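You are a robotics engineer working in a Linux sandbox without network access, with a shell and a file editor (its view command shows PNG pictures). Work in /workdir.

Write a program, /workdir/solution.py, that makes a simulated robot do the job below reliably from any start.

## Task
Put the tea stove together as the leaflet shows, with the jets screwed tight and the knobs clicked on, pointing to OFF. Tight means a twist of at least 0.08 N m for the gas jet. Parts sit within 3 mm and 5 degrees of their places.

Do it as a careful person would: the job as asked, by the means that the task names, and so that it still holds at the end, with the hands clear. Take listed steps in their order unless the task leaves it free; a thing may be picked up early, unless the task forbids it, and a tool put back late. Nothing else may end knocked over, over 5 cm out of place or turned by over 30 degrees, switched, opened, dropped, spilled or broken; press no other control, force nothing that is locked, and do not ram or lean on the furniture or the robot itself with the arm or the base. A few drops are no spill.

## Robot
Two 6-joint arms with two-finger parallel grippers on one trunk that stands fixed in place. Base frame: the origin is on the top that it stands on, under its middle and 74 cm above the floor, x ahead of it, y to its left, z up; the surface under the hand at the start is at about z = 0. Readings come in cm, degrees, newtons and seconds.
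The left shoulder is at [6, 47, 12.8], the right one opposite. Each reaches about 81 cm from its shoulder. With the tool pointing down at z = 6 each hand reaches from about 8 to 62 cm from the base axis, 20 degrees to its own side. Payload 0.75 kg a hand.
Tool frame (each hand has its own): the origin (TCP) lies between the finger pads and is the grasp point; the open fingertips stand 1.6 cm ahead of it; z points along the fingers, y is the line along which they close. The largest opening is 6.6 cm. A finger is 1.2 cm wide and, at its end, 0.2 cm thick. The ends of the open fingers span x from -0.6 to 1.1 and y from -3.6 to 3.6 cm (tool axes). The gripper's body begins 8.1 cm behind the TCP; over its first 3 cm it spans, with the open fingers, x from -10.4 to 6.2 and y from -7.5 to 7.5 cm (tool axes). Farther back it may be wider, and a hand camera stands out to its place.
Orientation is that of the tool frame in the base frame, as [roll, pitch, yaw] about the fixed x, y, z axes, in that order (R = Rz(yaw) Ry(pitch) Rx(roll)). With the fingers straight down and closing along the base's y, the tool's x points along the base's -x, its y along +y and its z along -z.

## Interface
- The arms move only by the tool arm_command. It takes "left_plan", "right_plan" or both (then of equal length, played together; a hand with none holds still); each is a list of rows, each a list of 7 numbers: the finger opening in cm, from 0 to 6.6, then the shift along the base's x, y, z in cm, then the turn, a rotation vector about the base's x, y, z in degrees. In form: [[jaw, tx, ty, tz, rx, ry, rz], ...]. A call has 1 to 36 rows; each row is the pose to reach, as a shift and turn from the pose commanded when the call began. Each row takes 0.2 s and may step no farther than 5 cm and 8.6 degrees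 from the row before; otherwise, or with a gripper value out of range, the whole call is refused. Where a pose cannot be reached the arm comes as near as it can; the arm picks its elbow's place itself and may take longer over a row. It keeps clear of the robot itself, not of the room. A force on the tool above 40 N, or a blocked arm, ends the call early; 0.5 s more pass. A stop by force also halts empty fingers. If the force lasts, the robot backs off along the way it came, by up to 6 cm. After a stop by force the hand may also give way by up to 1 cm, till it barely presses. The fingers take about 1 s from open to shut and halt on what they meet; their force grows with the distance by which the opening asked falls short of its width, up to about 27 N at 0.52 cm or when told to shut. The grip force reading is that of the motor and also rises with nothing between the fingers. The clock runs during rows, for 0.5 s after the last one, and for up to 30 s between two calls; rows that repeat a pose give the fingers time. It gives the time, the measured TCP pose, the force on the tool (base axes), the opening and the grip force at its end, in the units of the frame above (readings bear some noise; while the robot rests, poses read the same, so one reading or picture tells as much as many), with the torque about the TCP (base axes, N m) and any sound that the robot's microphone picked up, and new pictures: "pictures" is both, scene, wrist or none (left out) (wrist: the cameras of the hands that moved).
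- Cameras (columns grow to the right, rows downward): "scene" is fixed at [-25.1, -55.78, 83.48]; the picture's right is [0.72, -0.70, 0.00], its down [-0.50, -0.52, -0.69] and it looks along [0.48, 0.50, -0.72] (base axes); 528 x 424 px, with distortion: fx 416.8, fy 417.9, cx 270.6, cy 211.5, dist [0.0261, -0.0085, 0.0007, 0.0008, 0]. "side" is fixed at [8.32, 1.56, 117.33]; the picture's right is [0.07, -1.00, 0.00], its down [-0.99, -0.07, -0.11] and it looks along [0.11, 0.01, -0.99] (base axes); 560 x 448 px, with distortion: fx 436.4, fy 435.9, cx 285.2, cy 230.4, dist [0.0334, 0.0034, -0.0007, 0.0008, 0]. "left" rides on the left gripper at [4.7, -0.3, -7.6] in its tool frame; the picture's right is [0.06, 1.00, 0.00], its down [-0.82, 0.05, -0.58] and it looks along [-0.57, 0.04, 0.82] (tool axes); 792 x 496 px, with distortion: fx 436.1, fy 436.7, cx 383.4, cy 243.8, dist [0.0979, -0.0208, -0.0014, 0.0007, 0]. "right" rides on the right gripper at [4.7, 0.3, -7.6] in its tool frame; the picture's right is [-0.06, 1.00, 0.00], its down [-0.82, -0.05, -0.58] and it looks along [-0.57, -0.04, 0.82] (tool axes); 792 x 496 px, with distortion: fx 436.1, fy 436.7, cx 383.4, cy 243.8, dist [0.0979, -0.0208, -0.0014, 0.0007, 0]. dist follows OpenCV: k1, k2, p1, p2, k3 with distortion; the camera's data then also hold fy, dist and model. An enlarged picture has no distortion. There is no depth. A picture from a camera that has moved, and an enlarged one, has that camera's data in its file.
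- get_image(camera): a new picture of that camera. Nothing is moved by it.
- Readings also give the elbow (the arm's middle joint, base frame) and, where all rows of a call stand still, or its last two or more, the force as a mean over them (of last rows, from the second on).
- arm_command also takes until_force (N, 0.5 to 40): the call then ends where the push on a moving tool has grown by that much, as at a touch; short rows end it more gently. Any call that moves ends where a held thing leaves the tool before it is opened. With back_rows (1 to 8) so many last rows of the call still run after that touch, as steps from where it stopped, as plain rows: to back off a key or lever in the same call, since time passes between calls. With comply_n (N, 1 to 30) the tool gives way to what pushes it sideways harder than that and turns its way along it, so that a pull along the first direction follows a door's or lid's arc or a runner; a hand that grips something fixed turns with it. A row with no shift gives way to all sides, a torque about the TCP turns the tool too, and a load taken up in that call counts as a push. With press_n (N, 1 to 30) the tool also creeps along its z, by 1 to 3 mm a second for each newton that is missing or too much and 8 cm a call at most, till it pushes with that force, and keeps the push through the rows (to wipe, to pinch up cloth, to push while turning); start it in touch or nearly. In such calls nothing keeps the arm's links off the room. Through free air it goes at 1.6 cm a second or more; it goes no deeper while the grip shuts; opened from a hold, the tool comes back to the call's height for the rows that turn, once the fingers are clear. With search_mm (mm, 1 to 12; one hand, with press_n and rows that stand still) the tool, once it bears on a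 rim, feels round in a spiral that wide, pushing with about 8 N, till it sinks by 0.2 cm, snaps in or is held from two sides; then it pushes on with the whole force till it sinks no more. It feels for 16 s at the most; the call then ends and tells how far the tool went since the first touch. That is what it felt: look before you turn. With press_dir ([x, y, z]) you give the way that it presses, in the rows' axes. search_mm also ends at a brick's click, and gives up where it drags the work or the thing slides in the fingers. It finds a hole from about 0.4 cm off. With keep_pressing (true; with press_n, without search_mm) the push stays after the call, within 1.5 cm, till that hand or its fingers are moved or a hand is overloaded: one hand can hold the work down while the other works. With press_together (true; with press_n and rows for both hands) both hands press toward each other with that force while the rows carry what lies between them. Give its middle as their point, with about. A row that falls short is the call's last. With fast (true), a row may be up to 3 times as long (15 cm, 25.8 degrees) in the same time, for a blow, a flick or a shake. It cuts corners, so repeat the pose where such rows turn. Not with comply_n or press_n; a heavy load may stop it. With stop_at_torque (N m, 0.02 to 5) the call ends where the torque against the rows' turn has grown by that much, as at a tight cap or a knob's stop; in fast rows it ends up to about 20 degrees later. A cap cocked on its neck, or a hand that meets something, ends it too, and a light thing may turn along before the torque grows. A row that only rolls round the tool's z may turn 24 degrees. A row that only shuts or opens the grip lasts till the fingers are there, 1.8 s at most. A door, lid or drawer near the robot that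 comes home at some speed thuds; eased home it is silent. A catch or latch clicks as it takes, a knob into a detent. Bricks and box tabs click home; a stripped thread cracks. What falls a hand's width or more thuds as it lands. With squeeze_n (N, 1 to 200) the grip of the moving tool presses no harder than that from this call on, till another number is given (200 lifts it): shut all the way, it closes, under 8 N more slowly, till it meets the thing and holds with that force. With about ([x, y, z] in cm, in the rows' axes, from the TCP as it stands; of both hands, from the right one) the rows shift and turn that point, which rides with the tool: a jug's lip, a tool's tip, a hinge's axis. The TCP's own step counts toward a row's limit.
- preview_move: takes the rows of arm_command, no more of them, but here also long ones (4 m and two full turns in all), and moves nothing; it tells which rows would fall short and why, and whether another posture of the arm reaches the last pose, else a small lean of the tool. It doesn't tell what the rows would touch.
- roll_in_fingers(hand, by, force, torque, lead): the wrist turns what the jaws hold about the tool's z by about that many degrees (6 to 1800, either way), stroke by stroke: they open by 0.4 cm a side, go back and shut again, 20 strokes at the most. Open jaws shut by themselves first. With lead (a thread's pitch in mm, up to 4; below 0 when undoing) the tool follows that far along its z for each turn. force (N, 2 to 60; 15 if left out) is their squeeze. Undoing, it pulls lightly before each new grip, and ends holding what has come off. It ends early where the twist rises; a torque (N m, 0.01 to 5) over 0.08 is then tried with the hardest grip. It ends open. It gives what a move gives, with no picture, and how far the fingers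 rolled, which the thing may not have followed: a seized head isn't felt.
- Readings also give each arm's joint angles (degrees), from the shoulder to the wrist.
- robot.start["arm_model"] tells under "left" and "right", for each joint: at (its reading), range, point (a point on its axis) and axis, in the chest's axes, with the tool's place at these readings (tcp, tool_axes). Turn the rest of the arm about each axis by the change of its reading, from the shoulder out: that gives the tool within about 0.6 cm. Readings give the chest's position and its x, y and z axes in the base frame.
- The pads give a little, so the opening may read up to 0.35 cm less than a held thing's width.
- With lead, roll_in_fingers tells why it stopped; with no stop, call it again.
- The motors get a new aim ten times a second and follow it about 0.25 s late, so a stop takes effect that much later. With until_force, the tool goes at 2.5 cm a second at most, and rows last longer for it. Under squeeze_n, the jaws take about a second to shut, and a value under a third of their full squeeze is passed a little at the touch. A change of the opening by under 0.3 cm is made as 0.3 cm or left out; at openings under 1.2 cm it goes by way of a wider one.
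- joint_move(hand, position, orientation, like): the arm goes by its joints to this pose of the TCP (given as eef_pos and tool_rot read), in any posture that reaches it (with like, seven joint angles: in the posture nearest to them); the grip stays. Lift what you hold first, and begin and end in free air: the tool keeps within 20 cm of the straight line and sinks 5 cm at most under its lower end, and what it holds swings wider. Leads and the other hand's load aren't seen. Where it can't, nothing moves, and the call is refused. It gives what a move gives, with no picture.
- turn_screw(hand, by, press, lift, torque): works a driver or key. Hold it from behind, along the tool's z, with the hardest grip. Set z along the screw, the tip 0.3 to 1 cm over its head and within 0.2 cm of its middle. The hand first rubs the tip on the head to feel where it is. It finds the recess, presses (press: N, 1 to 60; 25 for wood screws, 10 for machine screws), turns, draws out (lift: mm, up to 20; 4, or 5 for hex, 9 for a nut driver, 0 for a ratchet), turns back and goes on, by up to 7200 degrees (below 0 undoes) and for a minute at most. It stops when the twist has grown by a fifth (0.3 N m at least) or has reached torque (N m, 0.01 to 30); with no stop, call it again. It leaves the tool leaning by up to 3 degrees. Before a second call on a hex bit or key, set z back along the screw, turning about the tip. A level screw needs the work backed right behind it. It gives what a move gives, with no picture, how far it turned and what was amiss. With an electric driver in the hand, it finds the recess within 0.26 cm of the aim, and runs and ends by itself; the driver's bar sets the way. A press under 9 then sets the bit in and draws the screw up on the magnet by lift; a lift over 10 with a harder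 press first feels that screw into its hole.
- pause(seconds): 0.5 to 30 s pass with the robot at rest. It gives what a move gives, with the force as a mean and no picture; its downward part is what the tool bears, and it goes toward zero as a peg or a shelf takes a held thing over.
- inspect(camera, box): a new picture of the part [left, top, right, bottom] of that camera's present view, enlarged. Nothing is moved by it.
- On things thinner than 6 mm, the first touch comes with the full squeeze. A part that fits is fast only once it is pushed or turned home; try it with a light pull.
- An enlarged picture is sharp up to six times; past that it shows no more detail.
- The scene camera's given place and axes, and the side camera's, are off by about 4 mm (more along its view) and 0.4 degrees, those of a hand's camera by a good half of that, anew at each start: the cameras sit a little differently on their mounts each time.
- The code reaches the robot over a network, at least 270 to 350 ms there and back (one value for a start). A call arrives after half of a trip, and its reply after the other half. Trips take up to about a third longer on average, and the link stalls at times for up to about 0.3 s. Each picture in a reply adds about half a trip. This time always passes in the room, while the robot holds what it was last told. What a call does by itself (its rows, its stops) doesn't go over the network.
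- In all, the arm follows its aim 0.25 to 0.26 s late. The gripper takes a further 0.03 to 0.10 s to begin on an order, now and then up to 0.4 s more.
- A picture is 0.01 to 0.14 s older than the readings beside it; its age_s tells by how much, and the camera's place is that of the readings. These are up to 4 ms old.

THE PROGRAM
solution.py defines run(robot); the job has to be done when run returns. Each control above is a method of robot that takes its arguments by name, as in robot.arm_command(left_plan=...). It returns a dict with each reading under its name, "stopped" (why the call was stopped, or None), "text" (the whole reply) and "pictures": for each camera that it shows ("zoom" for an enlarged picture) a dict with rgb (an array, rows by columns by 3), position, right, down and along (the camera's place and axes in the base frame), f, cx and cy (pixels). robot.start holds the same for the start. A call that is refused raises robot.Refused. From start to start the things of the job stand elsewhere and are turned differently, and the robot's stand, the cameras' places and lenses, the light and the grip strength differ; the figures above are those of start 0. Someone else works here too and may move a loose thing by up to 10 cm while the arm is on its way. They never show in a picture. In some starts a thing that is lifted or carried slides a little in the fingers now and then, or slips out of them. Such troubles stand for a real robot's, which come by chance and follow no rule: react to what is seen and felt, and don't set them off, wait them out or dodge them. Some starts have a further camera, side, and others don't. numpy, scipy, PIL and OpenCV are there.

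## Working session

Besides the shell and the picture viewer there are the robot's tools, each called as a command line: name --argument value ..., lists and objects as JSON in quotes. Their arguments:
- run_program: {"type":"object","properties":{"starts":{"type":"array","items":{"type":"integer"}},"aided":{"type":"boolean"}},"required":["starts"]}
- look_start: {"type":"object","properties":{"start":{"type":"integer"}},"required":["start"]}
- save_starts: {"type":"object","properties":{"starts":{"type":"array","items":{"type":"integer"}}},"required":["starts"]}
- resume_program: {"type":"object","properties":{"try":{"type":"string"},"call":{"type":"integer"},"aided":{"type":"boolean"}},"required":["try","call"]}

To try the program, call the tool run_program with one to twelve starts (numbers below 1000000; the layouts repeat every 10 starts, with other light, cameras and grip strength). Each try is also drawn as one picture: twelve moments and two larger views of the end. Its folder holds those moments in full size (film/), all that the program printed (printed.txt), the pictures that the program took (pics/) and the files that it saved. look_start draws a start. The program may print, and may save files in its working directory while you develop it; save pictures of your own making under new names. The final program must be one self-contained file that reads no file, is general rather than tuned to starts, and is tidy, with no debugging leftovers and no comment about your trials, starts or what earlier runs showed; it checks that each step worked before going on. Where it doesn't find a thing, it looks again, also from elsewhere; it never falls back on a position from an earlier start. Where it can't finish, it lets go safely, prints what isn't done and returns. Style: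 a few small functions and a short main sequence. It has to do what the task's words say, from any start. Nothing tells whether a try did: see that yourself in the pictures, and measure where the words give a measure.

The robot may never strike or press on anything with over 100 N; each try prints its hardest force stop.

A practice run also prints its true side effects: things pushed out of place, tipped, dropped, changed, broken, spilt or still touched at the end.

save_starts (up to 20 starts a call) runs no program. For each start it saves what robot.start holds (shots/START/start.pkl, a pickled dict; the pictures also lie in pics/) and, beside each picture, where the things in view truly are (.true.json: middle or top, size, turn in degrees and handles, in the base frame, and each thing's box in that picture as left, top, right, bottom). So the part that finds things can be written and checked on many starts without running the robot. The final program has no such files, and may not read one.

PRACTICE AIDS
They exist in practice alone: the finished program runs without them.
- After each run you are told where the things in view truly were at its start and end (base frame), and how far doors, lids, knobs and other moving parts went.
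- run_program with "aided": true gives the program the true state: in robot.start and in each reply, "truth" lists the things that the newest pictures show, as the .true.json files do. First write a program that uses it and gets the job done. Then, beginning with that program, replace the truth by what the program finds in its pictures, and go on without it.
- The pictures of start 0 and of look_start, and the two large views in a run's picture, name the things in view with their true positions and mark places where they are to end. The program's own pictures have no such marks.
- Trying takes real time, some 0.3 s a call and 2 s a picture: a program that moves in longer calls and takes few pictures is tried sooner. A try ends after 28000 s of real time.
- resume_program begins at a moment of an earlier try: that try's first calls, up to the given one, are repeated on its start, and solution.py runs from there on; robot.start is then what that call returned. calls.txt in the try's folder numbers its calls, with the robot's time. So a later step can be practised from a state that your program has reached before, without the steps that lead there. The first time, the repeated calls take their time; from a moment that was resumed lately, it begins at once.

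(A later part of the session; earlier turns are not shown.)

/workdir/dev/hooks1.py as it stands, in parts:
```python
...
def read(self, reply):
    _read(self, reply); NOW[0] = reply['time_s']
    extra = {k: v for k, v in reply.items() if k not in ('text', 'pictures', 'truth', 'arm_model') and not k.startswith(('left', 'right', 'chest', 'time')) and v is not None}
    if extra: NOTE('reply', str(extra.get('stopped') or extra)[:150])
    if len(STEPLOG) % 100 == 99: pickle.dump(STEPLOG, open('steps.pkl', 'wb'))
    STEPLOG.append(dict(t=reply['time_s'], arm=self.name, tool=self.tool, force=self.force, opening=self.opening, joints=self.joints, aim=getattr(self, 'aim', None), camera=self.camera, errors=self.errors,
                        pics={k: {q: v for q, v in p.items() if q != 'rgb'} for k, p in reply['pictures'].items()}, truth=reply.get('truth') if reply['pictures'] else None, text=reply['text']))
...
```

```bash
cd /workdir; for s in 14 15 16; do echo == $s; sed -n '/STATE 0/,/STATE 2/p' runs/025_start$s/notes.txt | awk '/plan gas jet.*seat/{p=1} /plan gas jet.*\]$/{p=0} p' | grep -v -E " (seen|stove|pick) " | sed 's/stopped in row//; s/; the commanded.*//' | cut -c1-170; done
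```

```text
== 14
 358.5 plan gas jet left [49.03 43.95  1.12] [-4.03 43.11  2.52  5.18  0.44 -4.27 -0.02] seat
 380.5   adv [-0.07  0.    0.05 -0.12 -0.01  0.08] 1.85:5 1.40:5 0.98:6 0.68:5 0.46:5 0.32:5 0.15:5 -0.05:4
 382.2 gripped 1.46 [-0.15 -0.04  0.08 -0.13  0.19  0.09]
 395.1 held #21 q0.99 n19 s0.38 [ 0.    0.07 -0.07  0.13  0.73 -2.23]
 397.9 held #23 q0.89 n19 s0.38 [ 0.    0.01  0.   -0.26  0.46 -0.38]
 409.1   adv [-0.03  0.03 -0.21 -0.11 -0.01 -0.08] 1.33:5 1.04:4 0.87:4 0.78:5 0.63:5 0.52:5 0.21:7 0.21:12 0.21:9
 414.8 twist -155.99 0.67
 414.8 stroke 158.57 False [36.08  8.12  8.01] 1.44
 430.8 twist -155.46 0.66
 430.8 stroke 310.46 False [36.45  7.98  8.31] 1.44
 452.8 twist -155.47 0.66
 452.8 stroke 311.39 False [36.36  8.02  8.3 ] 1.44
 468.7 reply  24 (left hand): the torque grew by the amount asked
 469.7 twist -114.89 1.55
 469.7 stroke 270.34 True [36.3   8.09  7.8 ] 1.49
 480.9 reply  3 (left hand): the torque grew by the amount asked
 482.0 twist -33.80 1.69
 482.0 stroke 11.06 True [36.27  8.05  7.9 ] 1.46
 492.3 check #26 q0.75 n27 s1.00 [  0.05  -0.05  -0.16  -0.29   0.09 173.56]
 492.3 STATE 1
 568.5 plan gas jet right [ 45.09 -44.01   0.95] [  4.38  39.18   2.34 -49.4   -0.79  -3.71   0.03] seat
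 587.6   adv [ 0.01  0.04  0.02  0.17 -0.17 -0.  ] 1.79:4 1.31:4 1.02:6 0.67:6 0.43:3 0.26:5 0.13:4 -0.02:5
 589.3 gripped 1.49 [ 0.01  0.13  0.03  0.46 -0.15  0.01]
 600.9 held #31 q1.00 n20 s0.41 [ 0.01 -0.14 -0.03  0.51  0.65  1.02]
 603.8 held #33 q0.97 n20 s0.41 [ 0.   -0.01  0.01  0.12  0.58  0.27]
 614.9   adv [-0.    0.   -0.18 -0.97  0.75 -0.04] 1.27:2 1.10:4 0.82:1 0.65:0 0.40:-0 0.30:1 0.17:6 0.18:1
 617.0 reply  4 (right hand): the torque grew by the amount asked
 618.1 twist -24.75 1.11
 621.2 reply  7 (right hand): the torque grew by the amount asked
 622.2 twist -86.55 1.08
 625.5 twist -157.23 -0.30
 625.5 stroke 163.37 False [36.44 -9.14  8.52] 1.42
 645.9 twist -157.62 -0.52
 645.9 stroke 314.23 False [36.16 -9.13  7.97] 1.49
 664.5 twist -158.05 -0.52
 664.5 stroke 312.00 False [36.18 -9.13  8.61] 1.44
 685.4 twist -158.18 -0.86
 685.4 stroke 312.47 False [35.75 -8.39  8.66] 1.46
 694.4 reply  1 (right hand): the force on the tool passed its limit at 40 N (the readings are from after the stop)
 694.4 RETRY the right arm stopped:  1 (right hand): the force on the tool passed its limit at 40 N (the readings are from after the stop)
 695.7 reply {'stops so far': '1, the hardest at 40 N'}
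 701.1 reply {'stops so far': '1, the hardest at 40 N'}
 705.2 reply {'stops so far': '1, the hardest at 40 N'}
 707.0 reply {'stops so far': '1, the hardest at 40 N'}
 708.4 reply {'stops so far': '1, the hardest at 40 N'}
 708.4 held #35 q0.06 n37 s0.70 [-0.38  0.61 -0.6   0.21 18.67 -0.37]
 710.0 reply {'stops so far': '1, the hardest at 40 N'}
 711.0 reply {'stops so far': '1, the hardest at 40 N'}
 712.1 reply {'stops so far': '1, the hardest at 40 N'}
 713.3 reply {'stops so far': '1, the hardest at 40 N'}
 714.4 reply {'stops so far': '1, the hardest at 40 N'}
 715.4 reply {'stops so far': '1, the hardest at 40 N'}
 716.6 reply {'stops so far': '1, the hardest at 40 N'}
 717.7 reply {'stops so far': '1, the hardest at 40 N'}
 718.8 reply {'stops so far': '1, the hardest at 40 N'}
 719.9 reply {'stops so far': '1, the hardest at 40 N'}
 721.0 reply {'stops so far': '1, the hardest at 40 N'}
 722.2 reply {'stops so far': '1, the hardest at 40 N'}
 722.2   adv [-0.05 -0.07  0.47 -0.06 -0.11  0.18] 1.22:5 0.88:5 0.73:5 0.57:4 0.43:3 0.27:4 0.11:5 -0.00:5 -0.17:4 -0.30:5 -0.47:5
 722.2 set down -0.47
 724.8 reply {'stops so far': '1, the hardest at 40 N'}
 726.9 reply {'stops so far': '1, the hardest at 40 N'}
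 728.3 reply {'stops so far': '1, the hardest at 40 N'}
 732.0 reply {'stops so far': '1, the hardest at 40 N'}
 733.1 reply {'stops so far': '1, the hardest at 40 N'}
 734.4 reply {'stops so far': '1, the hardest at 40 N'}
 738.6 reply {'stops so far': '1, the hardest at 40 N'}
 739.7 reply {'stops so far': '1, the hardest at 40 N'}
 741.0 reply {'stops so far': '1, the hardest at 40 N'}
 748.2 reply {'stops so far': '1, the hardest at 40 N'}
 749.7 reply {'stops so far': '1, the hardest at 40 N'}
 750.8 reply {'stops so far': '1, the hardest at 40 N'}
 753.3 reply {'stops so far': '1, the hardest at 40 N'}
 754.4 reply {'stops so far': '1, the hardest at 40 N'}
 755.7 reply {'stops so far': '1, the hardest at 40 N'}
 759.8 reply {'stops so far': '1, the hardest at 40 N'}
 760.9 reply {'stops so far': '1, the hardest at 40 N'}
 762.2 reply {'stops so far': '1, the hardest at 40 N'}
 767.0 reply {'stops so far': '1, the hardest at 40 N'}
 768.1 reply {'stops so far': '1, the hardest at 40 N'}
 769.5 reply {'stops so far': '1, the hardest at 40 N'}
 773.4 reply {'stops so far': '1, the hardest at 40 N'}
 774.5 reply {'stops so far': '1, the hardest at 40 N'}
 775.8 reply {'stops so far': '1, the hardest at 40 N'}
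 781.2 reply {'stops so far': '1, the hardest at 40 N'}
 782.3 reply {'stops so far': '1, the hardest at 40 N'}
 783.5 reply {'stops so far': '1, the hardest at 40 N'}
 789.5 reply {'stops so far': '1, the hardest at 40 N'}
 790.6 reply {'stops so far': '1, the hardest at 40 N'}
 791.9 reply {'stops so far': '1, the hardest at 40 N'}
 796.6 reply {'stops so far': '1, the hardest at 40 N'}
 797.7 reply {'stops so far': '1, the hardest at 40 N'}
 799.0 reply {'stops so far': '1, the hardest at 40 N'}
 805.8 reply {'stops so far': '1, the hardest at 40 N'}
 806.9 reply {'stops so far': '1, the hardest at 40 N'}
 809.4 reply {'stops so far': '1, the hardest at 40 N'}
 810.5 reply {'stops so far': '1, the hardest at 40 N'}
 811.8 reply {'stops so far': '1, the hardest at 40 N'}
 815.8 reply {'stops so far': '1, the hardest at 40 N'}
 816.9 reply {'stops so far': '1, the hardest at 40 N'}
 818.3 reply {'stops so far': '1, the hardest at 40 N'}
 822.4 reply {'stops so far': '1, the hardest at 40 N'}
 823.5 reply {'stops so far': '1, the hardest at 40 N'}
 824.8 reply {'stops so far': '1, the hardest at 40 N'}
 829.5 reply {'stops so far': '1, the hardest at 40 N'}
 830.6 reply {'stops so far': '1, the hardest at 40 N'}
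 832.0 reply {'stops so far': '1, the hardest at 40 N'}
 836.5 reply {'stops so far': '1, the hardest at 40 N'}
 837.6 reply {'stops so far': '1, the hardest at 40 N'}
 838.9 reply {'stops so far': '1, the hardest at 40 N'}
 843.9 reply {'stops so far': '1, the hardest at 40 N'}
 845.0 reply {'stops so far': '1, the hardest at 40 N'}
 846.2 reply {'stops so far': '1, the hardest at 40 N'}
 851.5 reply {'stops so far': '1, the hardest at 40 N'}
 852.5 reply {'stops so far': '1, the hardest at 40 N'}
 853.8 reply {'stops so far': '1, the hardest at 40 N'}
 860.9 reply {'stops so far': '1, the hardest at 40 N'}
 861.9 reply {'stops so far': '1, the hardest at 40 N'}
 864.5 reply {'stops so far': '1, the hardest at 40 N'}
 865.5 reply {'stops so far': '1, the hardest at 40 N'}
 866.8 reply {'stops so far': '1, the hardest at 40 N'}
 871.0 reply {'stops so far': '1, the hardest at 40 N'}
 872.1 reply {'stops so far': '1, the hardest at 40 N'}
 873.3 reply {'stops so far': '1, the hardest at 40 N'}
 878.4 reply {'stops so far': '1, the hardest at 40 N'}
 879.5 reply {'stops so far': '1, the hardest at 40 N'}
 880.8 reply {'stops so far': '1, the hardest at 40 N'}
 884.8 reply {'stops so far': '1, the hardest at 40 N'}
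 885.9 reply {'stops so far': '1, the hardest at 40 N'}
 887.2 reply {'stops so far': '1, the hardest at 40 N'}
 892.8 reply {'stops so far': '1, the hardest at 40 N'}
 893.9 reply {'stops so far': '1, the hardest at 40 N'}
 895.1 reply {'stops so far': '1, the hardest at 40 N'}
 901.3 reply {'stops so far': '1, the hardest at 40 N'}
 902.4 reply {'stops so far': '1, the hardest at 40 N'}
 903.7 reply {'stops so far': '1, the hardest at 40 N'}
 908.4 reply {'stops so far': '1, the hardest at 40 N'}
 909.5 reply {'stops so far': '1, the hardest at 40 N'}
 910.8 reply {'stops so far': '1, the hardest at 40 N'}
 917.7 reply {'stops so far': '1, the hardest at 40 N'}
 918.8 reply {'stops so far': '1, the hardest at 40 N'}
 921.3 reply {'stops so far': '1, the hardest at 40 N'}
 922.4 reply {'stops so far': '1, the hardest at 40 N'}
 923.7 reply {'stops so far': '1, the hardest at 40 N'}
 928.0 reply {'stops so far': '1, the hardest at 40 N'}
 929.0 reply {'stops so far': '1, the hardest at 40 N'}
 930.3 reply {'stops so far': '1, the hardest at 40 N'}
 934.5 reply {'stops so far': '1, the hardest at 40 N'}
 935.6 reply {'stops so far': '1, the hardest at 40 N'}
 936.9 reply {'stops so far': '1, the hardest at 40 N'}
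 941.4 reply {'stops so far': '1, the hardest at 40 N'}
 942.5 reply {'stops so far': '1, the hardest at 40 N'}
 943.8 reply {'stops so far': '1, the hardest at 40 N'}
 948.3 reply {'stops so far': '1, the hardest at 40 N'}
 949.4 reply {'stops so far': '1, the hardest at 40 N'}
 950.8 reply {'stops so far': '1, the hardest at 40 N'}
 955.8 reply {'stops so far': '1, the hardest at 40 N'}
 956.9 reply {'stops so far': '1, the hardest at 40 N'}
 958.2 reply {'stops so far': '1, the hardest at 40 N'}
 963.4 reply {'stops so far': '1, the hardest at 40 N'}
 964.5 reply {'stops so far': '1, the hardest at 40 N'}
 966.0 reply {'stops so far': '1, the hardest at 40 N'}
 972.8 reply {'stops so far': '1, the hardest at 40 N'}
 973.9 reply {'stops so far': '1, the hardest at 40 N'}
 976.5 reply {'stops so far': '1, the hardest at 40 N'}
 977.6 reply {'stops so far': '1, the hardest at 40 N'}
 978.9 reply {'stops so far': '1, the hardest at 40 N'}
 982.9 reply {'stops so far': '1, the hardest at 40 N'}
 984.0 reply {'stops so far': '1, the hardest at 40 N'}
 985.4 reply {'stops so far': '1, the hardest at 40 N'}
 990.4 reply {'stops so far': '1, the hardest at 40 N'}
 991.5 reply {'stops so far': '1, the hardest at 40 N'}
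 992.7 reply {'stops so far': '1, the hardest at 40 N'}
 996.8 reply {'stops so far': '1, the hardest at 40 N'}
 997.9 reply {'stops so far': '1, the hardest at 40 N'}
 999.2 reply {'stops so far': '1, the hardest at 40 N'}
1004.8 reply {'stops so far': '1, the hardest at 40 N'}
1005.9 reply {'stops so far': '1, the hardest at 40 N'}
1007.1 reply {'stops so far': '1, the hardest at 40 N'}
1013.4 reply {'stops so far': '1, the hardest at 40 N'}
1014.5 reply {'stops so far': '1, the hardest at 40 N'}
1015.8 reply {'stops so far': '1, the hardest at 40 N'}
1020.8 reply {'stops so far': '1, the hardest at 40 N'}
1021.9 reply {'stops so far': '1, the hardest at 40 N'}
1023.2 reply {'stops so far': '1, the hardest at 40 N'}
1030.3 reply {'stops so far': '1, the hardest at 40 N'}
1031.3 reply {'stops so far': '1, the hardest at 40 N'}
1033.9 reply {'stops so far': '1, the hardest at 40 N'}
1035.0 reply {'stops so far': '1, the hardest at 40 N'}
1036.2 reply {'stops so far': '1, the hardest at 40 N'}
1040.3 reply {'stops so far': '1, the hardest at 40 N'}
1041.4 reply {'stops so far': '1, the hardest at 40 N'}
1042.7 reply {'stops so far': '1, the hardest at 40 N'}
1046.9 reply {'stops so far': '1, the hardest at 40 N'}
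1048.0 reply {'stops so far': '1, the hardest at 40 N'}
1049.3 reply {'stops so far': '1, the hardest at 40 N'}
1053.3 reply {'stops so far': '1, the hardest at 40 N'}
1054.4 reply {'stops so far': '1, the hardest at 40 N'}
1055.7 reply {'stops so far': '1, the hardest at 40 N'}
1060.2 reply {'stops so far': '1, the hardest at 40 N'}
1061.3 reply {'stops so far': '1, the hardest at 40 N'}
1062.6 reply {'stops so far': '1, the hardest at 40 N'}
1067.8 reply {'stops so far': '1, the hardest at 40 N'}
1068.9 reply {'stops so far': '1, the hardest at 40 N'}
1070.2 reply {'stops so far': '1, the hardest at 40 N'}
1075.5 reply {'stops so far': '1, the hardest at 40 N'}
1076.5 reply {'stops so far': '1, the hardest at 40 N'}
1077.8 reply {'stops so far': '1, the hardest at 40 N'}
1084.8 reply {'stops so far': '1, the hardest at 40 N'}
1085.9 reply {'stops so far': '1, the hardest at 40 N'}
1088.5 reply {'stops so far': '1, the hardest at 40 N'}
1089.6 reply {'stops so far': '1, the hardest at 40 N'}
1090.9 reply {'stops so far': '1, the hardest at 40 N'}
1094.8 reply {'stops so far': '1, the hardest at 40 N'}
1095.9 reply {'stops so far': '1, the hardest at 40 N'}
1097.2 reply {'stops so far': '1, the hardest at 40 N'}
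1102.1 reply {'stops so far': '1, the hardest at 40 N'}
1103.3 reply {'stops so far': '1, the hardest at 40 N'}
1104.6 reply {'stops so far': '1, the hardest at 40 N'}
1108.5 reply {'stops so far': '1, the hardest at 40 N'}
1109.7 reply {'stops so far': '1, the hardest at 40 N'}
1110.9 reply {'stops so far': '1, the hardest at 40 N'}
1116.7 reply {'stops so far': '1, the hardest at 40 N'}
1117.8 reply {'stops so far': '1, the hardest at 40 N'}
1119.0 reply {'stops so far': '1, the hardest at 40 N'}
1125.1 reply {'stops so far': '1, the hardest at 40 N'}
1126.1 reply {'stops so far': '1, the hardest at 40 N'}
1127.4 reply {'stops so far': '1, the hardest at 40 N'}
1132.1 reply {'stops so far': '1, the hardest at 40 N'}
1133.2 reply {'stops so far': '1, the hardest at 40 N'}
1134.5 reply {'stops so far': '1, the hardest at 40 N'}
1141.4 reply {'stops so far': '1, the hardest at 40 N'}
1142.5 reply {'stops so far': '1, the hardest at 40 N'}
1145.0 reply {'stops so far': '1, the hardest at 40 N'}
1146.1 reply {'stops so far': '1, the hardest at 40 N'}
1147.4 reply {'stops so far': '1, the hardest at 40 N'}
1151.6 reply {'stops so far': '1, the hardest at 40 N'}
1152.8 reply {'stops so far': '1, the hardest at 40 N'}
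1154.0 reply {'stops so far': '1, the hardest at 40 N'}
1158.2 reply {'stops so far': '1, the hardest at 40 N'}
1159.3 reply {'stops so far': '1, the hardest at 40 N'}
1160.6 reply {'stops so far': '1, the hardest at 40 N'}
1164.7 reply {'stops so far': '1, the hardest at 40 N'}
1165.7 reply {'stops so far': '1, the hardest at 40 N'}
1167.0 reply {'stops so far': '1, the hardest at 40 N'}
1171.6 reply {'stops so far': '1, the hardest at 40 N'}
1172.7 reply {'stops so far': '1, the hardest at 40 N'}
1174.0 reply {'stops so far': '1, the hardest at 40 N'}
1179.1 reply {'stops so far': '1, the hardest at 40 N'}
1180.2 reply {'stops so far': '1, the hardest at 40 N'}
1181.5 reply {'stops so far': '1, the hardest at 40 N'}
1186.7 reply {'stops so far': '1, the hardest at 40 N'}
1187.8 reply {'stops so far': '1, the hardest at 40 N'}
1189.1 reply {'stops so far': '1, the hardest at 40 N'}
1189.1 TROUBLE 1 no gas jet was found
1189.1 STATE 2
== 15
 364.6 plan gas jet right [12.83 -3.94  1.15] [80.98 43.6   2.55 -4.92 -0.35 -3.32  0.01] seat
 397.3   adv [-0.02 -0.08  0.06 -0.58 -0.19  0.22] 1.93:4 1.52:5 1.10:5 0.73:4 0.46:5 0.34:5 0.15:4 -0.06:4
 398.9 gripped 1.49 [-0.06 -0.17  0.05 -0.9  -0.22  0.23]
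 408.6 held #21 q0.99 n21 s0.43 [-0.    0.02 -0.12  0.02  0.86  0.23]
 413.3 held #23 q1.00 n21 s0.42 [ 0.03  0.   -0.04  0.18  0.34  0.57]
 426.0   adv [ 0.03  0.   -0.18 -0.34  0.15 -0.12] 1.37:3 1.19:1 1.03:2 1.04:0 0.77:2 0.42:-3 0.18:7 0.18:-1
< truncated lines 265-429 >
...ardest at 43 N'}
1141.2 reply {'stops so far': '1, the hardest at 43 N'}
1142.2 reply {'stops so far': '1, the hardest at 43 N'}
1144.1 reply {'stops so far': '1, the hardest at 43 N'}
1152.1 reply {'stops so far': '1, the hardest at 43 N'}
1153.3 reply {'stops so far': '1, the hardest at 43 N'}
1153.3 twist -158.46 -0.78
1153.3 stroke 312.60 False [ 41.85 -18.7    8.27] 1.45
1154.9 reply {'stops so far': '1, the hardest at 43 N'}
1158.8 reply {'stops so far': '1, the hardest at 43 N'}
1159.8 reply {'stops so far': '1, the hardest at 43 N'}
1160.8 reply {'stops so far': '1, the hardest at 43 N'}
1162.4 reply {'stops so far': '1, the hardest at 43 N'}
1168.5 reply {'stops so far': '1, the hardest at 43 N'}
1169.7 reply {'stops so far': '1, the hardest at 43 N'}
1169.7 twist -157.78 -0.63
1169.7 stroke 311.91 False [ 41.89 -18.71   7.8 ] 1.45
1171.3 reply {'stops so far': '1, the hardest at 43 N'}
1175.1 reply {'stops so far': '1, the hardest at 43 N'}
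1176.2 reply {'stops so far': '1, the hardest at 43 N'}
1177.2 reply {'stops so far': '1, the hardest at 43 N'}
1178.8 reply {'stops so far': '1, the hardest at 43 N'}
1184.8 reply {'stops so far': '1, the hardest at 43 N'}
1186.0 reply {'stops so far': '1, the hardest at 43 N'}
1186.0 twist -157.94 -0.57
1186.0 stroke 312.21 False [ 42.1  -18.51   8.71] 1.45
1187.7 reply {'stops so far': '1, the hardest at 43 N'}
1191.5 reply {'stops so far': '1, the hardest at 43 N'}
1192.5 reply {'stops so far': '1, the hardest at 43 N'}
1193.5 reply {'stops so far': '1, the hardest at 43 N'}
1194.6 reply {'stops so far': '1, the hardest at 43 N'}
1195.6 reply {'stops so far': '1, the hardest at 43 N'}
1197.4 reply {'stops so far': '1, the hardest at 43 N'}
1197.4 RETRY the gas jet came off its stud
1199.1 reply {'stops so far': '1, the hardest at 43 N'}
1201.1 reply {'stops so far': '1, the hardest at 43 N'}
1206.5 reply {'stops so far': '1, the hardest at 43 N'}
1211.7 reply {'stops so far': '1, the hardest at 43 N'}
1213.5 reply {'stops so far': '1, the hardest at 43 N'}
1214.5 reply {'stops so far': '1, the hardest at 43 N'}
1215.8 reply {'stops so far': '1, the hardest at 43 N'}
1220.5 reply {'stops so far': '1, the hardest at 43 N'}
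1221.6 reply {'stops so far': '1, the hardest at 43 N'}
1222.8 reply {'stops so far': '1, the hardest at 43 N'}
1229.4 reply {'stops so far': '1, the hardest at 43 N'}
1234.1 reply {'stops so far': '1, the hardest at 43 N'}
1235.1 reply {'stops so far': '1, the hardest at 43 N'}
1237.6 reply {'stops so far': '1, the hardest at 43 N'}
1238.6 reply {'stops so far': '1, the hardest at 43 N'}
1239.8 reply {'stops so far': '1, the hardest at 43 N'}
1244.3 reply {'stops so far': '1, the hardest at 43 N'}
1245.4 reply {'stops so far': '1, the hardest at 43 N'}
1246.6 reply {'stops so far': '1, the hardest at 43 N'}
1251.4 reply {'stops so far': '1, the hardest at 43 N'}
1252.4 reply {'stops so far': '1, the hardest at 43 N'}
1253.7 reply {'stops so far': '1, the hardest at 43 N'}
1258.4 reply {'stops so far': '1, the hardest at 43 N'}
1259.4 reply {'stops so far': '1, the hardest at 43 N'}
1260.6 reply {'stops so far': '1, the hardest at 43 N'}
1265.5 reply {'stops so far': '1, the hardest at 43 N'}
1266.5 reply {'stops so far': '1, the hardest at 43 N'}
1267.7 reply {'stops so far': '1, the hardest at 43 N'}
1272.9 reply {'stops so far': '1, the hardest at 43 N'}
1273.9 reply {'stops so far': '1, the hardest at 43 N'}
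1275.1 reply {'stops so far': '1, the hardest at 43 N'}
1278.7 reply {'stops so far': '1, the hardest at 43 N'}
1279.7 reply {'stops so far': '1, the hardest at 43 N'}
1280.9 reply {'stops so far': '1, the hardest at 43 N'}
1288.4 reply {'stops so far': '1, the hardest at 43 N'}
1289.5 reply {'stops so far': '1, the hardest at 43 N'}
1292.0 reply {'stops so far': '1, the hardest at 43 N'}
1293.1 reply {'stops so far': '1, the hardest at 43 N'}
1294.3 reply {'stops so far': '1, the hardest at 43 N'}
1298.3 reply {'stops so far': '1, the hardest at 43 N'}
1299.4 reply {'stops so far': '1, the hardest at 43 N'}
1300.6 reply {'stops so far': '1, the hardest at 43 N'}
1304.8 reply {'stops so far': '1, the hardest at 43 N'}
1305.8 reply {'stops so far': '1, the hardest at 43 N'}
1307.1 reply {'stops so far': '1, the hardest at 43 N'}
1313.0 reply {'stops so far': '1, the hardest at 43 N'}
1314.1 reply {'stops so far': '1, the hardest at 43 N'}
1315.3 reply {'stops so far': '1, the hardest at 43 N'}
1321.3 reply {'stops so far': '1, the hardest at 43 N'}
1322.3 reply {'stops so far': '1, the hardest at 43 N'}
1323.5 reply {'stops so far': '1, the hardest at 43 N'}
1328.9 reply {'stops so far': '1, the hardest at 43 N'}
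1329.9 reply {'stops so far': '1, the hardest at 43 N'}
1331.1 reply {'stops so far': '1, the hardest at 43 N'}
1335.7 reply {'stops so far': '1, the hardest at 43 N'}
1336.8 reply {'stops so far': '1, the hardest at 43 N'}
1338.0 reply {'stops so far': '1, the hardest at 43 N'}
1344.5 reply {'stops so far': '1, the hardest at 43 N'}
1345.5 reply {'stops so far': '1, the hardest at 43 N'}
1348.0 reply {'stops so far': '1, the hardest at 43 N'}
1349.0 reply {'stops so far': '1, the hardest at 43 N'}
1350.2 reply {'stops so far': '1, the hardest at 43 N'}
1354.5 reply {'stops so far': '1, the hardest at 43 N'}
1355.5 reply {'stops so far': '1, the hardest at 43 N'}
1356.7 reply {'stops so far': '1, the hardest at 43 N'}
1361.5 reply {'stops so far': '1, the hardest at 43 N'}
1362.6 reply {'stops so far': '1, the hardest at 43 N'}
1363.8 reply {'stops so far': '1, the hardest at 43 N'}
1368.1 reply {'stops so far': '1, the hardest at 43 N'}
1369.1 reply {'stops so far': '1, the hardest at 43 N'}
1370.4 reply {'stops so far': '1, the hardest at 43 N'}
1375.3 reply {'stops so far': '1, the hardest at 43 N'}
1376.3 reply {'stops so far': '1, the hardest at 43 N'}
1377.5 reply {'stops so far': '1, the hardest at 43 N'}
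1382.6 reply {'stops so far': '1, the hardest at 43 N'}
1383.7 reply {'stops so far': '1, the hardest at 43 N'}
1384.9 reply {'stops so far': '1, the hardest at 43 N'}
1388.4 reply {'stops so far': '1, the hardest at 43 N'}
1389.5 reply {'stops so far': '1, the hardest at 43 N'}
1390.7 reply {'stops so far': '1, the hardest at 43 N'}
1398.2 reply {'stops so far': '1, the hardest at 43 N'}
1399.3 reply {'stops so far': '1, the hardest at 43 N'}
1401.8 reply {'stops so far': '1, the hardest at 43 N'}
1402.8 reply {'stops so far': '1, the hardest at 43 N'}
1404.0 reply {'stops so far': '1, the hardest at 43 N'}
1408.0 reply {'stops so far': '1, the hardest at 43 N'}
1409.0 reply {'stops so far': '1, the hardest at 43 N'}
1410.2 reply {'stops so far': '1, the hardest at 43 N'}
1414.6 reply {'stops so far': '1, the hardest at 43 N'}
1415.6 reply {'stops so far': '1, the hardest at 43 N'}
1416.9 reply {'stops so far': '1, the hardest at 43 N'}
1423.1 reply {'stops so far': '1, the hardest at 43 N'}
1424.2 reply {'stops so far': '1, the hardest at 43 N'}
1425.4 reply {'stops so far': '1, the hardest at 43 N'}
1431.7 reply {'stops so far': '1, the hardest at 43 N'}
1432.7 reply {'stops so far': '1, the hardest at 43 N'}
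1433.9 reply {'stops so far': '1, the hardest at 43 N'}
1439.2 reply {'stops so far': '1, the hardest at 43 N'}
1440.2 reply {'stops so far': '1, the hardest at 43 N'}
1441.5 reply {'stops so far': '1, the hardest at 43 N'}
1445.9 reply {'stops so far': '1, the hardest at 43 N'}
1447.0 reply {'stops so far': '1, the hardest at 43 N'}
1448.2 reply {'stops so far': '1, the hardest at 43 N'}
1454.8 reply {'stops so far': '1, the hardest at 43 N'}
1455.9 reply {'stops so far': '1, the hardest at 43 N'}
1458.4 reply {'stops so far': '1, the hardest at 43 N'}
1459.4 reply {'stops so far': '1, the hardest at 43 N'}
1460.6 reply {'stops so far': '1, the hardest at 43 N'}
1464.9 reply {'stops so far': '1, the hardest at 43 N'}
1466.0 reply {'stops so far': '1, the hardest at 43 N'}
1467.2 reply {'stops so far': '1, the hardest at 43 N'}
1472.2 reply {'stops so far': '1, the hardest at 43 N'}
1473.2 reply {'stops so far': '1, the hardest at 43 N'}
1474.5 reply {'stops so far': '1, the hardest at 43 N'}
1478.9 reply {'stops so far': '1, the hardest at 43 N'}
1479.9 reply {'stops so far': '1, the hardest at 43 N'}
1481.2 reply {'stops so far': '1, the hardest at 43 N'}
1486.0 reply {'stops so far': '1, the hardest at 43 N'}
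1487.0 reply {'stops so far': '1, the hardest at 43 N'}
1488.2 reply {'stops so far': '1, the hardest at 43 N'}
1493.2 reply {'stops so far': '1, the hardest at 43 N'}
1494.2 reply {'stops so far': '1, the hardest at 43 N'}
1495.5 reply {'stops so far': '1, the hardest at 43 N'}
1499.0 reply {'stops so far': '1, the hardest at 43 N'}
1500.1 reply {'stops so far': '1, the hardest at 43 N'}
1501.3 reply {'stops so far': '1, the hardest at 43 N'}
1508.8 reply {'stops so far': '1, the hardest at 43 N'}
1509.8 reply {'stops so far': '1, the hardest at 43 N'}
1512.4 reply {'stops so far': '1, the hardest at 43 N'}
1513.5 reply {'stops so far': '1, the hardest at 43 N'}
1514.7 reply {'stops so far': '1, the hardest at 43 N'}
1518.8 reply {'stops so far': '1, the hardest at 43 N'}
1519.8 reply {'stops so far': '1, the hardest at 43 N'}
1521.0 reply {'stops so far': '1, the hardest at 43 N'}
1525.5 reply {'stops so far': '1, the hardest at 43 N'}
1526.5 reply {'stops so far': '1, the hardest at 43 N'}
1527.7 reply {'stops so far': '1, the hardest at 43 N'}
1533.8 reply {'stops so far': '1, the hardest at 43 N'}
1534.8 reply {'stops so far': '1, the hardest at 43 N'}
1536.0 reply {'stops so far': '1, the hardest at 43 N'}
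1542.1 reply {'stops so far': '1, the hardest at 43 N'}
1543.1 reply {'stops so far': '1, the hardest at 43 N'}
1544.4 reply {'stops so far': '1, the hardest at 43 N'}
1549.6 reply {'stops so far': '1, the hardest at 43 N'}
1550.6 reply {'stops so far': '1, the hardest at 43 N'}
1551.9 reply {'stops so far': '1, the hardest at 43 N'}
1556.3 reply {'stops so far': '1, the hardest at 43 N'}
1557.3 reply {'stops so far': '1, the hardest at 43 N'}
1558.5 reply {'stops so far': '1, the hardest at 43 N'}
1564.8 reply {'stops so far': '1, the hardest at 43 N'}
1565.8 reply {'stops so far': '1, the hardest at 43 N'}
1568.3 reply {'stops so far': '1, the hardest at 43 N'}
1569.3 reply {'stops so far': '1, the hardest at 43 N'}
1570.5 reply {'stops so far': '1, the hardest at 43 N'}
1575.1 reply {'stops so far': '1, the hardest at 43 N'}
1576.1 reply {'stops so far': '1, the hardest at 43 N'}
1577.3 reply {'stops so far': '1, the hardest at 43 N'}
1582.1 reply {'stops so far': '1, the hardest at 43 N'}
1583.2 reply {'stops so far': '1, the hardest at 43 N'}
1584.4 reply {'stops so far': '1, the hardest at 43 N'}
1589.0 reply {'stops so far': '1, the hardest at 43 N'}
1590.0 reply {'stops so far': '1, the hardest at 43 N'}
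1591.2 reply {'stops so far': '1, the hardest at 43 N'}
1596.2 reply {'stops so far': '1, the hardest at 43 N'}
1597.2 reply {'stops so far': '1, the hardest at 43 N'}
1598.5 reply {'stops so far': '1, the hardest at 43 N'}
1603.8 reply {'stops so far': '1, the hardest at 43 N'}
1604.8 reply {'stops so far': '1, the hardest at 43 N'}
1606.0 reply {'stops so far': '1, the hardest at 43 N'}
1609.6 reply {'stops so far': '1, the hardest at 43 N'}
1610.7 reply {'stops so far': '1, the hardest at 43 N'}
1611.9 reply {'stops so far': '1, the hardest at 43 N'}
1619.6 reply {'stops so far': '1, the hardest at 43 N'}
1620.6 reply {'stops so far': '1, the hardest at 43 N'}
1623.1 reply {'stops so far': '1, the hardest at 43 N'}
1624.1 reply {'stops so far': '1, the hardest at 43 N'}
1625.4 reply {'stops so far': '1, the hardest at 43 N'}
1629.5 reply {'stops so far': '1, the hardest at 43 N'}
1630.5 reply {'stops so far': '1, the hardest at 43 N'}
1631.7 reply {'stops so far': '1, the hardest at 43 N'}
1636.1 reply {'stops so far': '1, the hardest at 43 N'}
1637.1 reply {'stops so far': '1, the hardest at 43 N'}
1638.3 reply {'stops so far': '1, the hardest at 43 N'}
1644.5 reply {'stops so far': '1, the hardest at 43 N'}
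1645.6 reply {'stops so far': '1, the hardest at 43 N'}
1646.8 reply {'stops so far': '1, the hardest at 43 N'}
1653.1 reply {'stops so far': '1, the hardest at 43 N'}
1654.1 reply {'stops so far': '1, the hardest at 43 N'}
1655.3 reply {'stops so far': '1, the hardest at 43 N'}
1660.6 reply {'stops so far': '1, the hardest at 43 N'}
1661.6 reply {'stops so far': '1, the hardest at 43 N'}
1662.8 reply {'stops so far': '1, the hardest at 43 N'}
1667.3 reply {'stops so far': '1, the hardest at 43 N'}
1668.3 reply {'stops so far': '1, the hardest at 43 N'}
1669.5 reply {'stops so far': '1, the hardest at 43 N'}
1669.5 TROUBLE 1 no gas jet was found
1669.5 STATE 2
== 16
 374.3 plan gas jet left [13.04 20.07  1.09] [-75.33  27.88   2.46  -0.11  -0.09  -0.34   0.  ] seat
 395.4   adv [-0.03  0.1  -0.04 -0.07  0.05 -0.22] 1.80:3 1.44:5 1.09:5 0.74:5 0.45:5 0.35:4 0.15:4 0.04:5
 397.2 gripped 1.46 [ 0.01  0.    0.09  0.03  0.07 -0.23]
 406.6 held #21 q1.00 n19 s0.40 [ 0.05  0.01 -0.13  0.93  1.3  -0.31]
 410.3 held #23 q0.84 n19 s0.40 [ 0.02  0.01 -0.02 -0.2   0.19 -0.62]
 425.3   adv [-0.02  0.   -0.22  0.69  0.9  -0.09] 1.33:4 1.02:3 0.88:2 0.86:4 0.52:2 0.46:4 0.22:6 0.22:11 0.22:10
 431.0 twist -155.66 0.41
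 431.0 stroke 152.19 False [37.22 18.9   7.91] 1.46
 448.8 twist -155.92 0.69
 448.8 stroke 310.44 False [37.64 18.83  8.21] 1.43
 466.3 twist -156.07 0.44
 466.3 stroke 312.18 False [37.6  18.82  7.76] 1.46
 484.1 reply  26 (left hand): the torque grew by the amount asked
 485.1 twist -145.26 1.77
 485.1 stroke 300.58 True [37.43 18.91  7.62] 1.43
 497.0 reply  3 (left hand): the torque grew by the amount asked
 498.0 twist -63.65 1.86
 498.0 stroke 10.01 True [37.19 18.4   7.65] 1.46
 508.5 check #26 q1.00 n23 s1.00 [  0.08  -0.03  -0.24   0.4   -1.89 -16.56]
 508.5 STATE 1
 649.5 plan gas jet left [13.02 20.06  0.81] [-75.39  27.81   2.2    0.18  -0.08  -4.43   0.  ] seat
 670.9   adv [-0.06 -0.01  0.01 -0.11  0.13  0.07] 1.79:5 1.40:5 1.00:5 0.72:5 0.49:5 0.21:5 0.13:5 -0.01:5
 672.6 gripped 1.46 [-0.06 -0.04  0.04 -0.16  0.33  0.05]
 682.5 held #33 q1.00 n19 s0.39 [ 0.05  0.1  -0.16  0.4   0.93 -0.54]
 685.2 held #35 q1.00 n19 s0.39 [ 0.01  0.01 -0.03  0.1   0.13 -0.43]
 699.3   adv [ 0.01 -0.01 -0.23  0.15  0.6   0.33] 1.31:1 1.04:-1 0.92:2 0.49:1 0.41:3 0.23:7 0.23:4
 705.0 twist -156.22 0.44
 705.0 stroke 149.11 False [37.23  2.05  7.89] 1.46
 722.7 twist -157.00 -0.01
 722.7 stroke 312.48 False [37.36  1.92  7.77] 1.46
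 747.2 twist -156.63 0.20
 747.2 stroke 311.32 False [37.31  1.94  7.73] 1.43
 770.1 reply  26 (left hand): the torque grew by the amount asked
 771.1 twist -152.06 1.77
 771.1 stroke 306.67 True [37.62  1.82  7.39] 1.46
 783.2 reply  3 (left hand): the torque grew by the amount asked
 784.2 twist -66.03 1.61
 784.2 stroke 5.07 True [37.2   1.66  7.45] 1.50
 796.2 check #38 q0.96 n23 s1.00 [  0.18   0.02  -0.2    0.81  -4.1  -16.17]
 796.2 STATE 2
```

```bash
cd /workdir; sed -i "s/and v is not None}/and v is not None and k != 'stops so far'}/" dev/hooks1.py; for f in runs/025*/notes.txt; do sed -i '/stops so far/d; s/stopped in row//; s/; the commanded.*//; s/(the readings are from after the stop)//' $f; done
cat > nn.sh <<'E'
#!/bin/bash
# nn.sh run from-state to-state [max lines]
sed -n "/STATE $2\$/,/STATE $3\$/p" runs/$1/notes.txt | grep -v -E " (seen|stove) " | cut -c1-${5:-190} | head -${4:-40}
E
chmod +x nn.sh; echo 14; ./nn.sh 025_start14 11 12 14; echo 16;  ./nn.sh 025_start16 6 7 12; ./nn.sh 025_start16 10 11 30;  echo 15; sed -n '/426.0   adv/,/RETRY/p' runs/025_start15/notes.txt | cut -c1-100
```

```text
14
3436.3 STATE 11
3450.2 plan gas knob right [ 12.   -23.26   1.43] [ 75.53  24.76   3.1  -24.6    0.01  -0.04  -0.  ] seat
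3457.1 pick #388 q0.95 n84 s0.99 [-0.01 -0.02 -0.11  0.13 -0.01  0.53]
3467.3   adv [ 0.02 -0.   -0.03 -0.19  0.04 -0.33] 1.95:4 1.51:4 1.05:4 0.76:4 0.48:5 0.29:4 0.16:5 0.03:4
3469.2 gripped 1.08 [ 0.03  0.14  0.09 -0.11 -0.02 -0.34]
3476.9 held #389 q0.96 n61 s0.56 [-0.02 -0.07 -0.   -0.04 -0.07 -0.95]
3479.7 held #391 q0.96 n62 s0.56 [-0.   -0.    0.   -0.01  0.02 -0.05]
3496.4 reply  1 (right hand): the force on the tool passed its limit at 41 N 
3496.4 RETRY the right arm stopped:  1 (right hand): the force on the tool passed its limit at 41 N 
3507.0 held #393 q0.93 n61 s0.56 [-0.13  0.   -0.09 -0.07 -5.02  0.44]
3520.6   adv [-0.07  0.03  0.01 -0.16  0.3   0.03] 1.17:3 0.88:4 0.66:5 0.59:5 0.41:4 0.25:4 0.02:4 -0.01:8 -0.01:12 -0.01:9
3520.6 set down -0.01
3529.9 plan gas knob right [ 45.07 -44.38   1.37] [ 3.82 39.46  3.04 -4.57  0.09 -0.09 -0.  ] seat
3535.9 pick #395 q0.96 n84 s0.98 [ 0.   -0.03 -0.05  0.06 -0.06  0.41]
16
1148.7 STATE 6
1159.0 plan large burner cap left [21.05 51.    0.85] [ 14.31  15.84   2.23 -30.29   0.01  -0.01  -0.  ] seat
1167.6 pick #74 q1.00 n104 s1.00 [ 0.09 -0.01  0.2   0.01  0.11 -0.05]
1244.6   adv [-0.06  0.05 -1.89 -0.01 -0.04  0.02] 2.08:4 2.07:4 2.03:5 2.01:5 2.00:4 1.99:4 1.98:3 1.97:3 1.97:2 1.96:3 1.96:3 1.96:3 1.96:3 1.95:3 1.95:4 1.94:2 1.94:2 1.94:2 1.93:2 1.93:2
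1244.6 RETRY the fingers met something on the way to the large burner cap
1272.9 plan large burner cap left [21.26 51.95  0.88] [18.4  16.33  2.26 24.32  0.    0.    0.  ] seat
1280.7 reply  2 (left hand): the force on the tool passed its limit at 58 N 
1280.7 RETRY the left arm stopped:  2 (left hand): the force on the tool passed its limit at 58 N 
1291.1 plan large burner cap left [21.8  51.9   0.89] [17.49 16.84  2.27 14.29  0.01  0.01  0.  ] seat
1299.1 pick #79 q1.00 n106 s1.00 [ 0.04  0.06  0.13  0.01  0.04 -0.18]
1309.8   adv [ 0.02  0.01  0.04 -0.01  0.07 -0.46] 1.85:6 1.49:5 1.12:5 0.79:6 0.50:7 0.39:5 0.20:5 0.10:6 -0.04:7
1311.5 gripped 5.44 [ 0.04  0.03  0.08  0.05 -0.01 -0.06]
1576.7 STATE 10
1596.1 plan gas knob left [48.84 23.07  1.4 ] [ -29.33   48.81    3.07 -155.38    0.01   -0.05   -0.  ] seat
1603.7 pick #111 q0.93 n87 s1.00 [-0.03  0.02 -0.05 -0.02  0.11  0.62]
1620.8   adv [-0.01  0.07 -0.05 -0.03  0.68 -0.17] 1.84:3 1.51:3 1.06:4 0.84:4 0.47:4 0.40:4 0.24:4 0.07:4 0.05:3
1622.7 gripped 1.09 [-0.07  0.1  -0.04  0.09  0.87 -0.17]
1640.2 held #112 q0.96 n63 s0.59 [ 0.02  0.13  0.03  0.09 -1.26  0.  ]
1645.0 held #114 q0.94 n64 s0.60 [ 0.    0.   -0.01 -0.1  -0.47 -0.11]
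1664.2   adv [-0.19  0.04 -0.86  1.07  0.73  0.08] 1.68:2 1.57:5 1.35:4 1.21:4 1.00:8 0.99:12 0.99:16 0.98:22 0.97:24 0.94:28 0.87:29 0.86:31 0.84:38 0.86:10
1668.6 held #116 q0.94 n66 s0.60 [ 0.22  0.03 -0.1  -1.    4.44  0.76]
1671.1 held #118 q0.98 n62 s0.58 [ 0.02 -0.    0.02  0.05  2.85 -0.09]
1686.2   adv [ 0.03 -0.05 -0.23  0.1  -0.29  0.06] 1.82:5 1.59:4 1.38:4 1.26:5 1.02:4 0.97:5 0.96:10 0.94:17 0.94:22 0.93:27 0.92:30 0.92:36 0.23:-5
1690.6 held #120 q0.96 n63 s0.59 [ 0.03 -0.01  0.01  0.31  1.28 -0.04]
1697.5 held #122 q0.98 n63 s0.58 [-0.   -0.    0.01  0.04  0.3  -0.23]
1713.5   adv [ 0.16 -0.02 -0.65  0.5   0.49  0.03] 1.75:5 1.46:5 1.36:5 1.16:5 1.08:8 1.07:15 1.07:17 1.06:19 0.98:25 0.94:26 0.94:33 0.93:37 0.65:-0
1717.9 held #124 q0.99 n64 s0.59 [ 0.01 -0.    0.01  0.03  0.36 -0.18]
1721.4 held #126 q0.96 n63 s0.58 [ 0.   -0.   -0.02  0.01 -0.37 -0.11]
1737.9 reply  1 (left hand): the force on the tool passed its limit at 44 N 
1737.9 RETRY the left arm stopped:  1 (left hand): the force on the tool passed its limit at 44 N 
1747.1 held #128 q0.84 n62 s0.58 [-0.02 -0.01  0.15  0.33  2.24 -0.17]
1758.9   adv [-0.15  0.09  0.02  0.09  0.36 -0.06] 1.20:5 0.97:6 0.80:6 0.64:4 0.45:5 0.28:5 0.13:4 0.03:4 -0.02:10 -0.02:5
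1758.9 set down -0.02
1767.4 plan gas knob left [41.03 43.93  1.34] [-4.97 35.47  3.01  3.33  0.05 -0.06 -0.  ] seat
1773.8 pick #130 q0.94 n86 s0.99 [ 0.02  0.01 -0.03 -0.02 -0.14  0.83]
1783.6   adv [ 0.04 -0.   -0.05 -0.33 -0.13 -0.2 ] 1.97:6 1.51:4 1.21:4 0.75:4 0.51:5 0.37:5 0.14:5 0.05:4
1785.5 gripped 1.09 [ 0.03 -0.02  0.02 -0.32 -0.03 -0.1 ]
1795.8 held #131 q0.94 n65 s0.60 [ 0.02  0.07 -0.08 -0.16 -1.05  0.31]
1799.6 held #133 q0.96 n64 s0.59 [-0.   -0.   -0.02 -0.03 -0.89 -0.05]
1817.7   adv [ 0.01 -0.02 -0.95  0.55  0.48 -0.07] 1.76:4 1.55:5 1.44:4 1.21:4 1.07:4 0.97:11 0.97:16 0.96:18 0.96:20 0.95:27 0.95:29 0.94:34 0.94:38 0.95:12
1821.9 held #135 q0.95 n64 s0.59 [ 0.    0.    0.   -0.1  -0.19 -0.02]
1824.4 held #137 q0.95 n64 s0.58 [ 0.    0.   -0.   -0.03  0.3  -0.07]
15
 426.0   adv [ 0.03  0.   -0.18 -0.34  0.15 -0.12] 1.37:3 1.19:1 1.03:2 1.04:0 0.77:2 0.42:-3 0.18:7
 430.7 twist -156.26 0.35
 430.7 stroke 160.67 False [42.06 -1.48  8.77] 1.49
 441.0 RETRY the gas jet came off its stud
```

```bash
cd /workdir; for s in 12 14 16; do echo == $s; grep -E " (check|lowered)" runs/025_start$s/notes.txt | cut -c1-90 | head -22; done; grep -c "spill pan" runs/025_start16/notes.txt;  grep "spill pan" runs/025_start16/notes.txt | cut -c1-150
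```

```text
== 12
 569.8 check #30 q1.00 n23 s1.00 [  0.25  -0.16  -0.24  -9.38   6.24 173.52]
1362.9 lowered [ 0.    0.05 -0.07  0.14  0.21  0.01]
1372.8 check #110 q0.96 n124 s1.00 [ 0.   -0.07  0.04 -0.38  0.13 61.89]
1454.6 lowered [-0.05 -0.01  0.08  0.37 -0.52 -0.31]
1464.8 check #120 q0.36 n132 s1.00 [ 0.04 -0.06 -0.   -1.42  2.18 47.6 ]
1528.0 lowered [-0.04  0.04 -0.09 -0.01  0.13 -0.14]
1536.6 check #128 q0.74 n93 s1.00 [  0.08  -0.    -0.16  -0.37   0.59 118.08]
1658.3 lowered [-0.04 -0.01 -0.01  0.81 -0.79  0.18]
1666.4 check #138 q0.21 n89 s1.00 [ -0.07  -0.01   0.03   2.33  -0.06 -75.52]
1725.5 lowered [-0.05  0.02 -0.02  0.53  0.23  0.1 ]
1734.2 check #146 q0.97 n65 s1.00 [  0.11  -0.07  -0.14   0.39   0.4  -30.19]
1788.6 lowered [-0.06  0.01 -0.13 -0.15  0.66 -0.01]
1797.1 check #154 q0.16 n55 s1.00 [  0.17  -0.11   0.24  -0.38  -2.07 -14.94]
1860.8 lowered [-0.05  0.04 -0.08  0.39  0.33  0.23]
1868.6 check #162 q0.65 n337 s0.89 [-0.   -0.04  0.03 -0.76 -0.25 -0.3 ]
1925.3 lowered [ 0.02 -0.01 -0.   -0.2   0.4   0.15]
1934.1 check #170 q0.66 n312 s0.95 [ 0.09  0.01  0.03 -0.75 -0.22 89.77]
2072.0 check #180 q0.84 n62 s1.00 [-0.01 -0.06 -0.04  0.03 -0.75  0.42]
2195.6 check #190 q0.95 n63 s1.00 [-0.02  0.02  0.14 -0.48 -1.02  0.07]
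2284.6 check #198 q0.84 n86 s1.00 [-0.11 -0.1  -0.15 -2.08 -5.75 -0.95]
== 14
 492.3 check #26 q0.75 n27 s1.00 [  0.05  -0.05  -0.16  -0.29   0.09 173.56]
1246.9 lowered [-0.04 -0.07 -0.04 -0.09  0.11  0.37]
1254.8 check #101 q0.93 n133 s1.00 [ 0.1   0.06  0.05 -0.07  0.09 14.98]
1325.2 lowered [-0.04  0.    0.01  0.75 -0.53 -0.32]
1333.2 check #109 q0.44 n131 s1.00 [ 0.29  0.05 -0.11 -0.61 -2.21 44.25]
1392.5 lowered [ 0.03 -0.03  0.08 -0.54  0.4  -0.07]
1400.7 check #117 q0.77 n94 s1.00 [ -0.01   0.08  -0.18   0.09  -0.09 -76.39]
1530.6 lowered [-0.   -0.05 -0.21 -0.28  0.16  0.02]
1542.0 check #127 q0.20 n91 s1.00 [  -0.01    0.28    0.52    2.04   -0.44 -119.23]
1597.5 lowered [-0.01  0.06  0.02 -0.09  0.01 -0.19]
1606.0 check #135 q0.95 n69 s1.00 [  0.06  -0.1   -0.11  -2.16  -0.89 -14.29]
3130.2 lowered [ 0.04 -0.03 -0.13  0.04  0.05 -0.26]
3139.1 check #356 q0.75 n311 s0.95 [-0.08  0.08  0.04 -0.33  0.1   0.24]
3221.0 lowered [ 0.02  0.02 -0.14 -0.01  0.18 -0.14]
3231.1 check #368 q0.74 n318 s0.97 [-0.03  0.    0.02 -0.1  -0.5   0.02]
3436.3 check #386 q0.98 n66 s1.00 [-0.02 -0.01  0.15 -0.83 -1.19 -0.98]
4536.2 check #478 q0.81 n88 s1.00 [-0.05 -0.11 -0.12  2.5  -5.37  1.03]
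== 16
 508.5 check #26 q1.00 n23 s1.00 [  0.08  -0.03  -0.24   0.4   -1.89 -16.56]
 796.2 check #38 q0.96 n23 s1.00 [  0.18   0.02  -0.2    0.81  -4.1  -16.17]
 847.3 lowered [-0.01 -0.04 -0.05 -0.07 -0.14 -0.46]
 857.9 check #46 q0.94 n133 s1.00 [ 0.06 -0.04  0.01 -0.59  0.11 16.22]
 929.6 lowered [-0.05  0.05 -0.11  0.25  0.12 -0.33]
 946.1 check #54 q0.92 n135 s1.00 [ 0.09 -0.08  0.06 -0.41  0.26 73.17]
1072.2 lowered [-0.03  0.02 -0.17  0.06  0.49  0.13]
1080.2 check #64 q0.69 n97 s1.00 [ -0.04   0.07  -0.13   0.58   0.98 -29.12]
1140.9 lowered [-0.07 -0.   -0.03 -0.42 -0.45  0.22]
1148.7 check #72 q0.67 n86 s1.00 [ -0.     0.17   0.15  -0.58  -0.08 -89.35]
1350.7 lowered [ 0.    0.03 -0.18  0.1   0.05 -0.09]
1359.5 check #85 q0.92 n66 s1.00 [  0.05  -0.06  -0.13   0.53  -2.51 -73.81]
1418.1 lowered [ 0.01  0.04  0.05  0.04 -0.07 -0.19]
1427.8 check #93 q1.00 n52 s1.00 [-0.03 -0.01 -0.15 -0.58  0.57 31.83]
1495.4 lowered [-0.07 -0.04 -0.08 -0.1   0.05 -0.46]
1503.5 check #101 q0.67 n319 s0.98 [ 0.05 -0.06  0.03 -0.37  0.21 -0.21]
1568.5 lowered [ 0.03 -0.08 -0.08 -0.58  0.13 -0.23]
1576.7 check #109 q0.65 n325 s0.90 [ 0.05  0.11 -0.02 -0.28 -0.77 -0.29]
1855.1 check #140 q0.97 n66 s1.00 [-0.01  0.    0.21 -0.03 -1.53 -0.68]
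1936.9 check #148 q0.92 n63 s1.00 [-0.04 -0.08  0.05  0.09 -0.51 -0.36]
7
 174.2 seen #6 1.4s spill pan 18.3,6.3,0.9 q0.81; mixer cup 17.6,29.5,1.4 q0.88
 180.6 seen #7 2.2s pan support 34.3,-17.2,3.3 q0.91; gas jet 21.9,-14.4,0.9 q0.73; spill pan 18.4,6.5,0.8 q0.87
2007.5 seen #156 1.8s spill pan 18.3,6.4,1.0 q0.83
2014.5 seen #157 1.7s spill pan 18.3,6.5,0.9 q0.83
2092.8 seen #166 1.8s spill pan 18.3,6.6,1.2 q0.77
2152.1 seen #174 1.5s spill pan 18.3,6.4,0.9 q0.84
2210.9 TROUBLE 12 no spill pan was found
```

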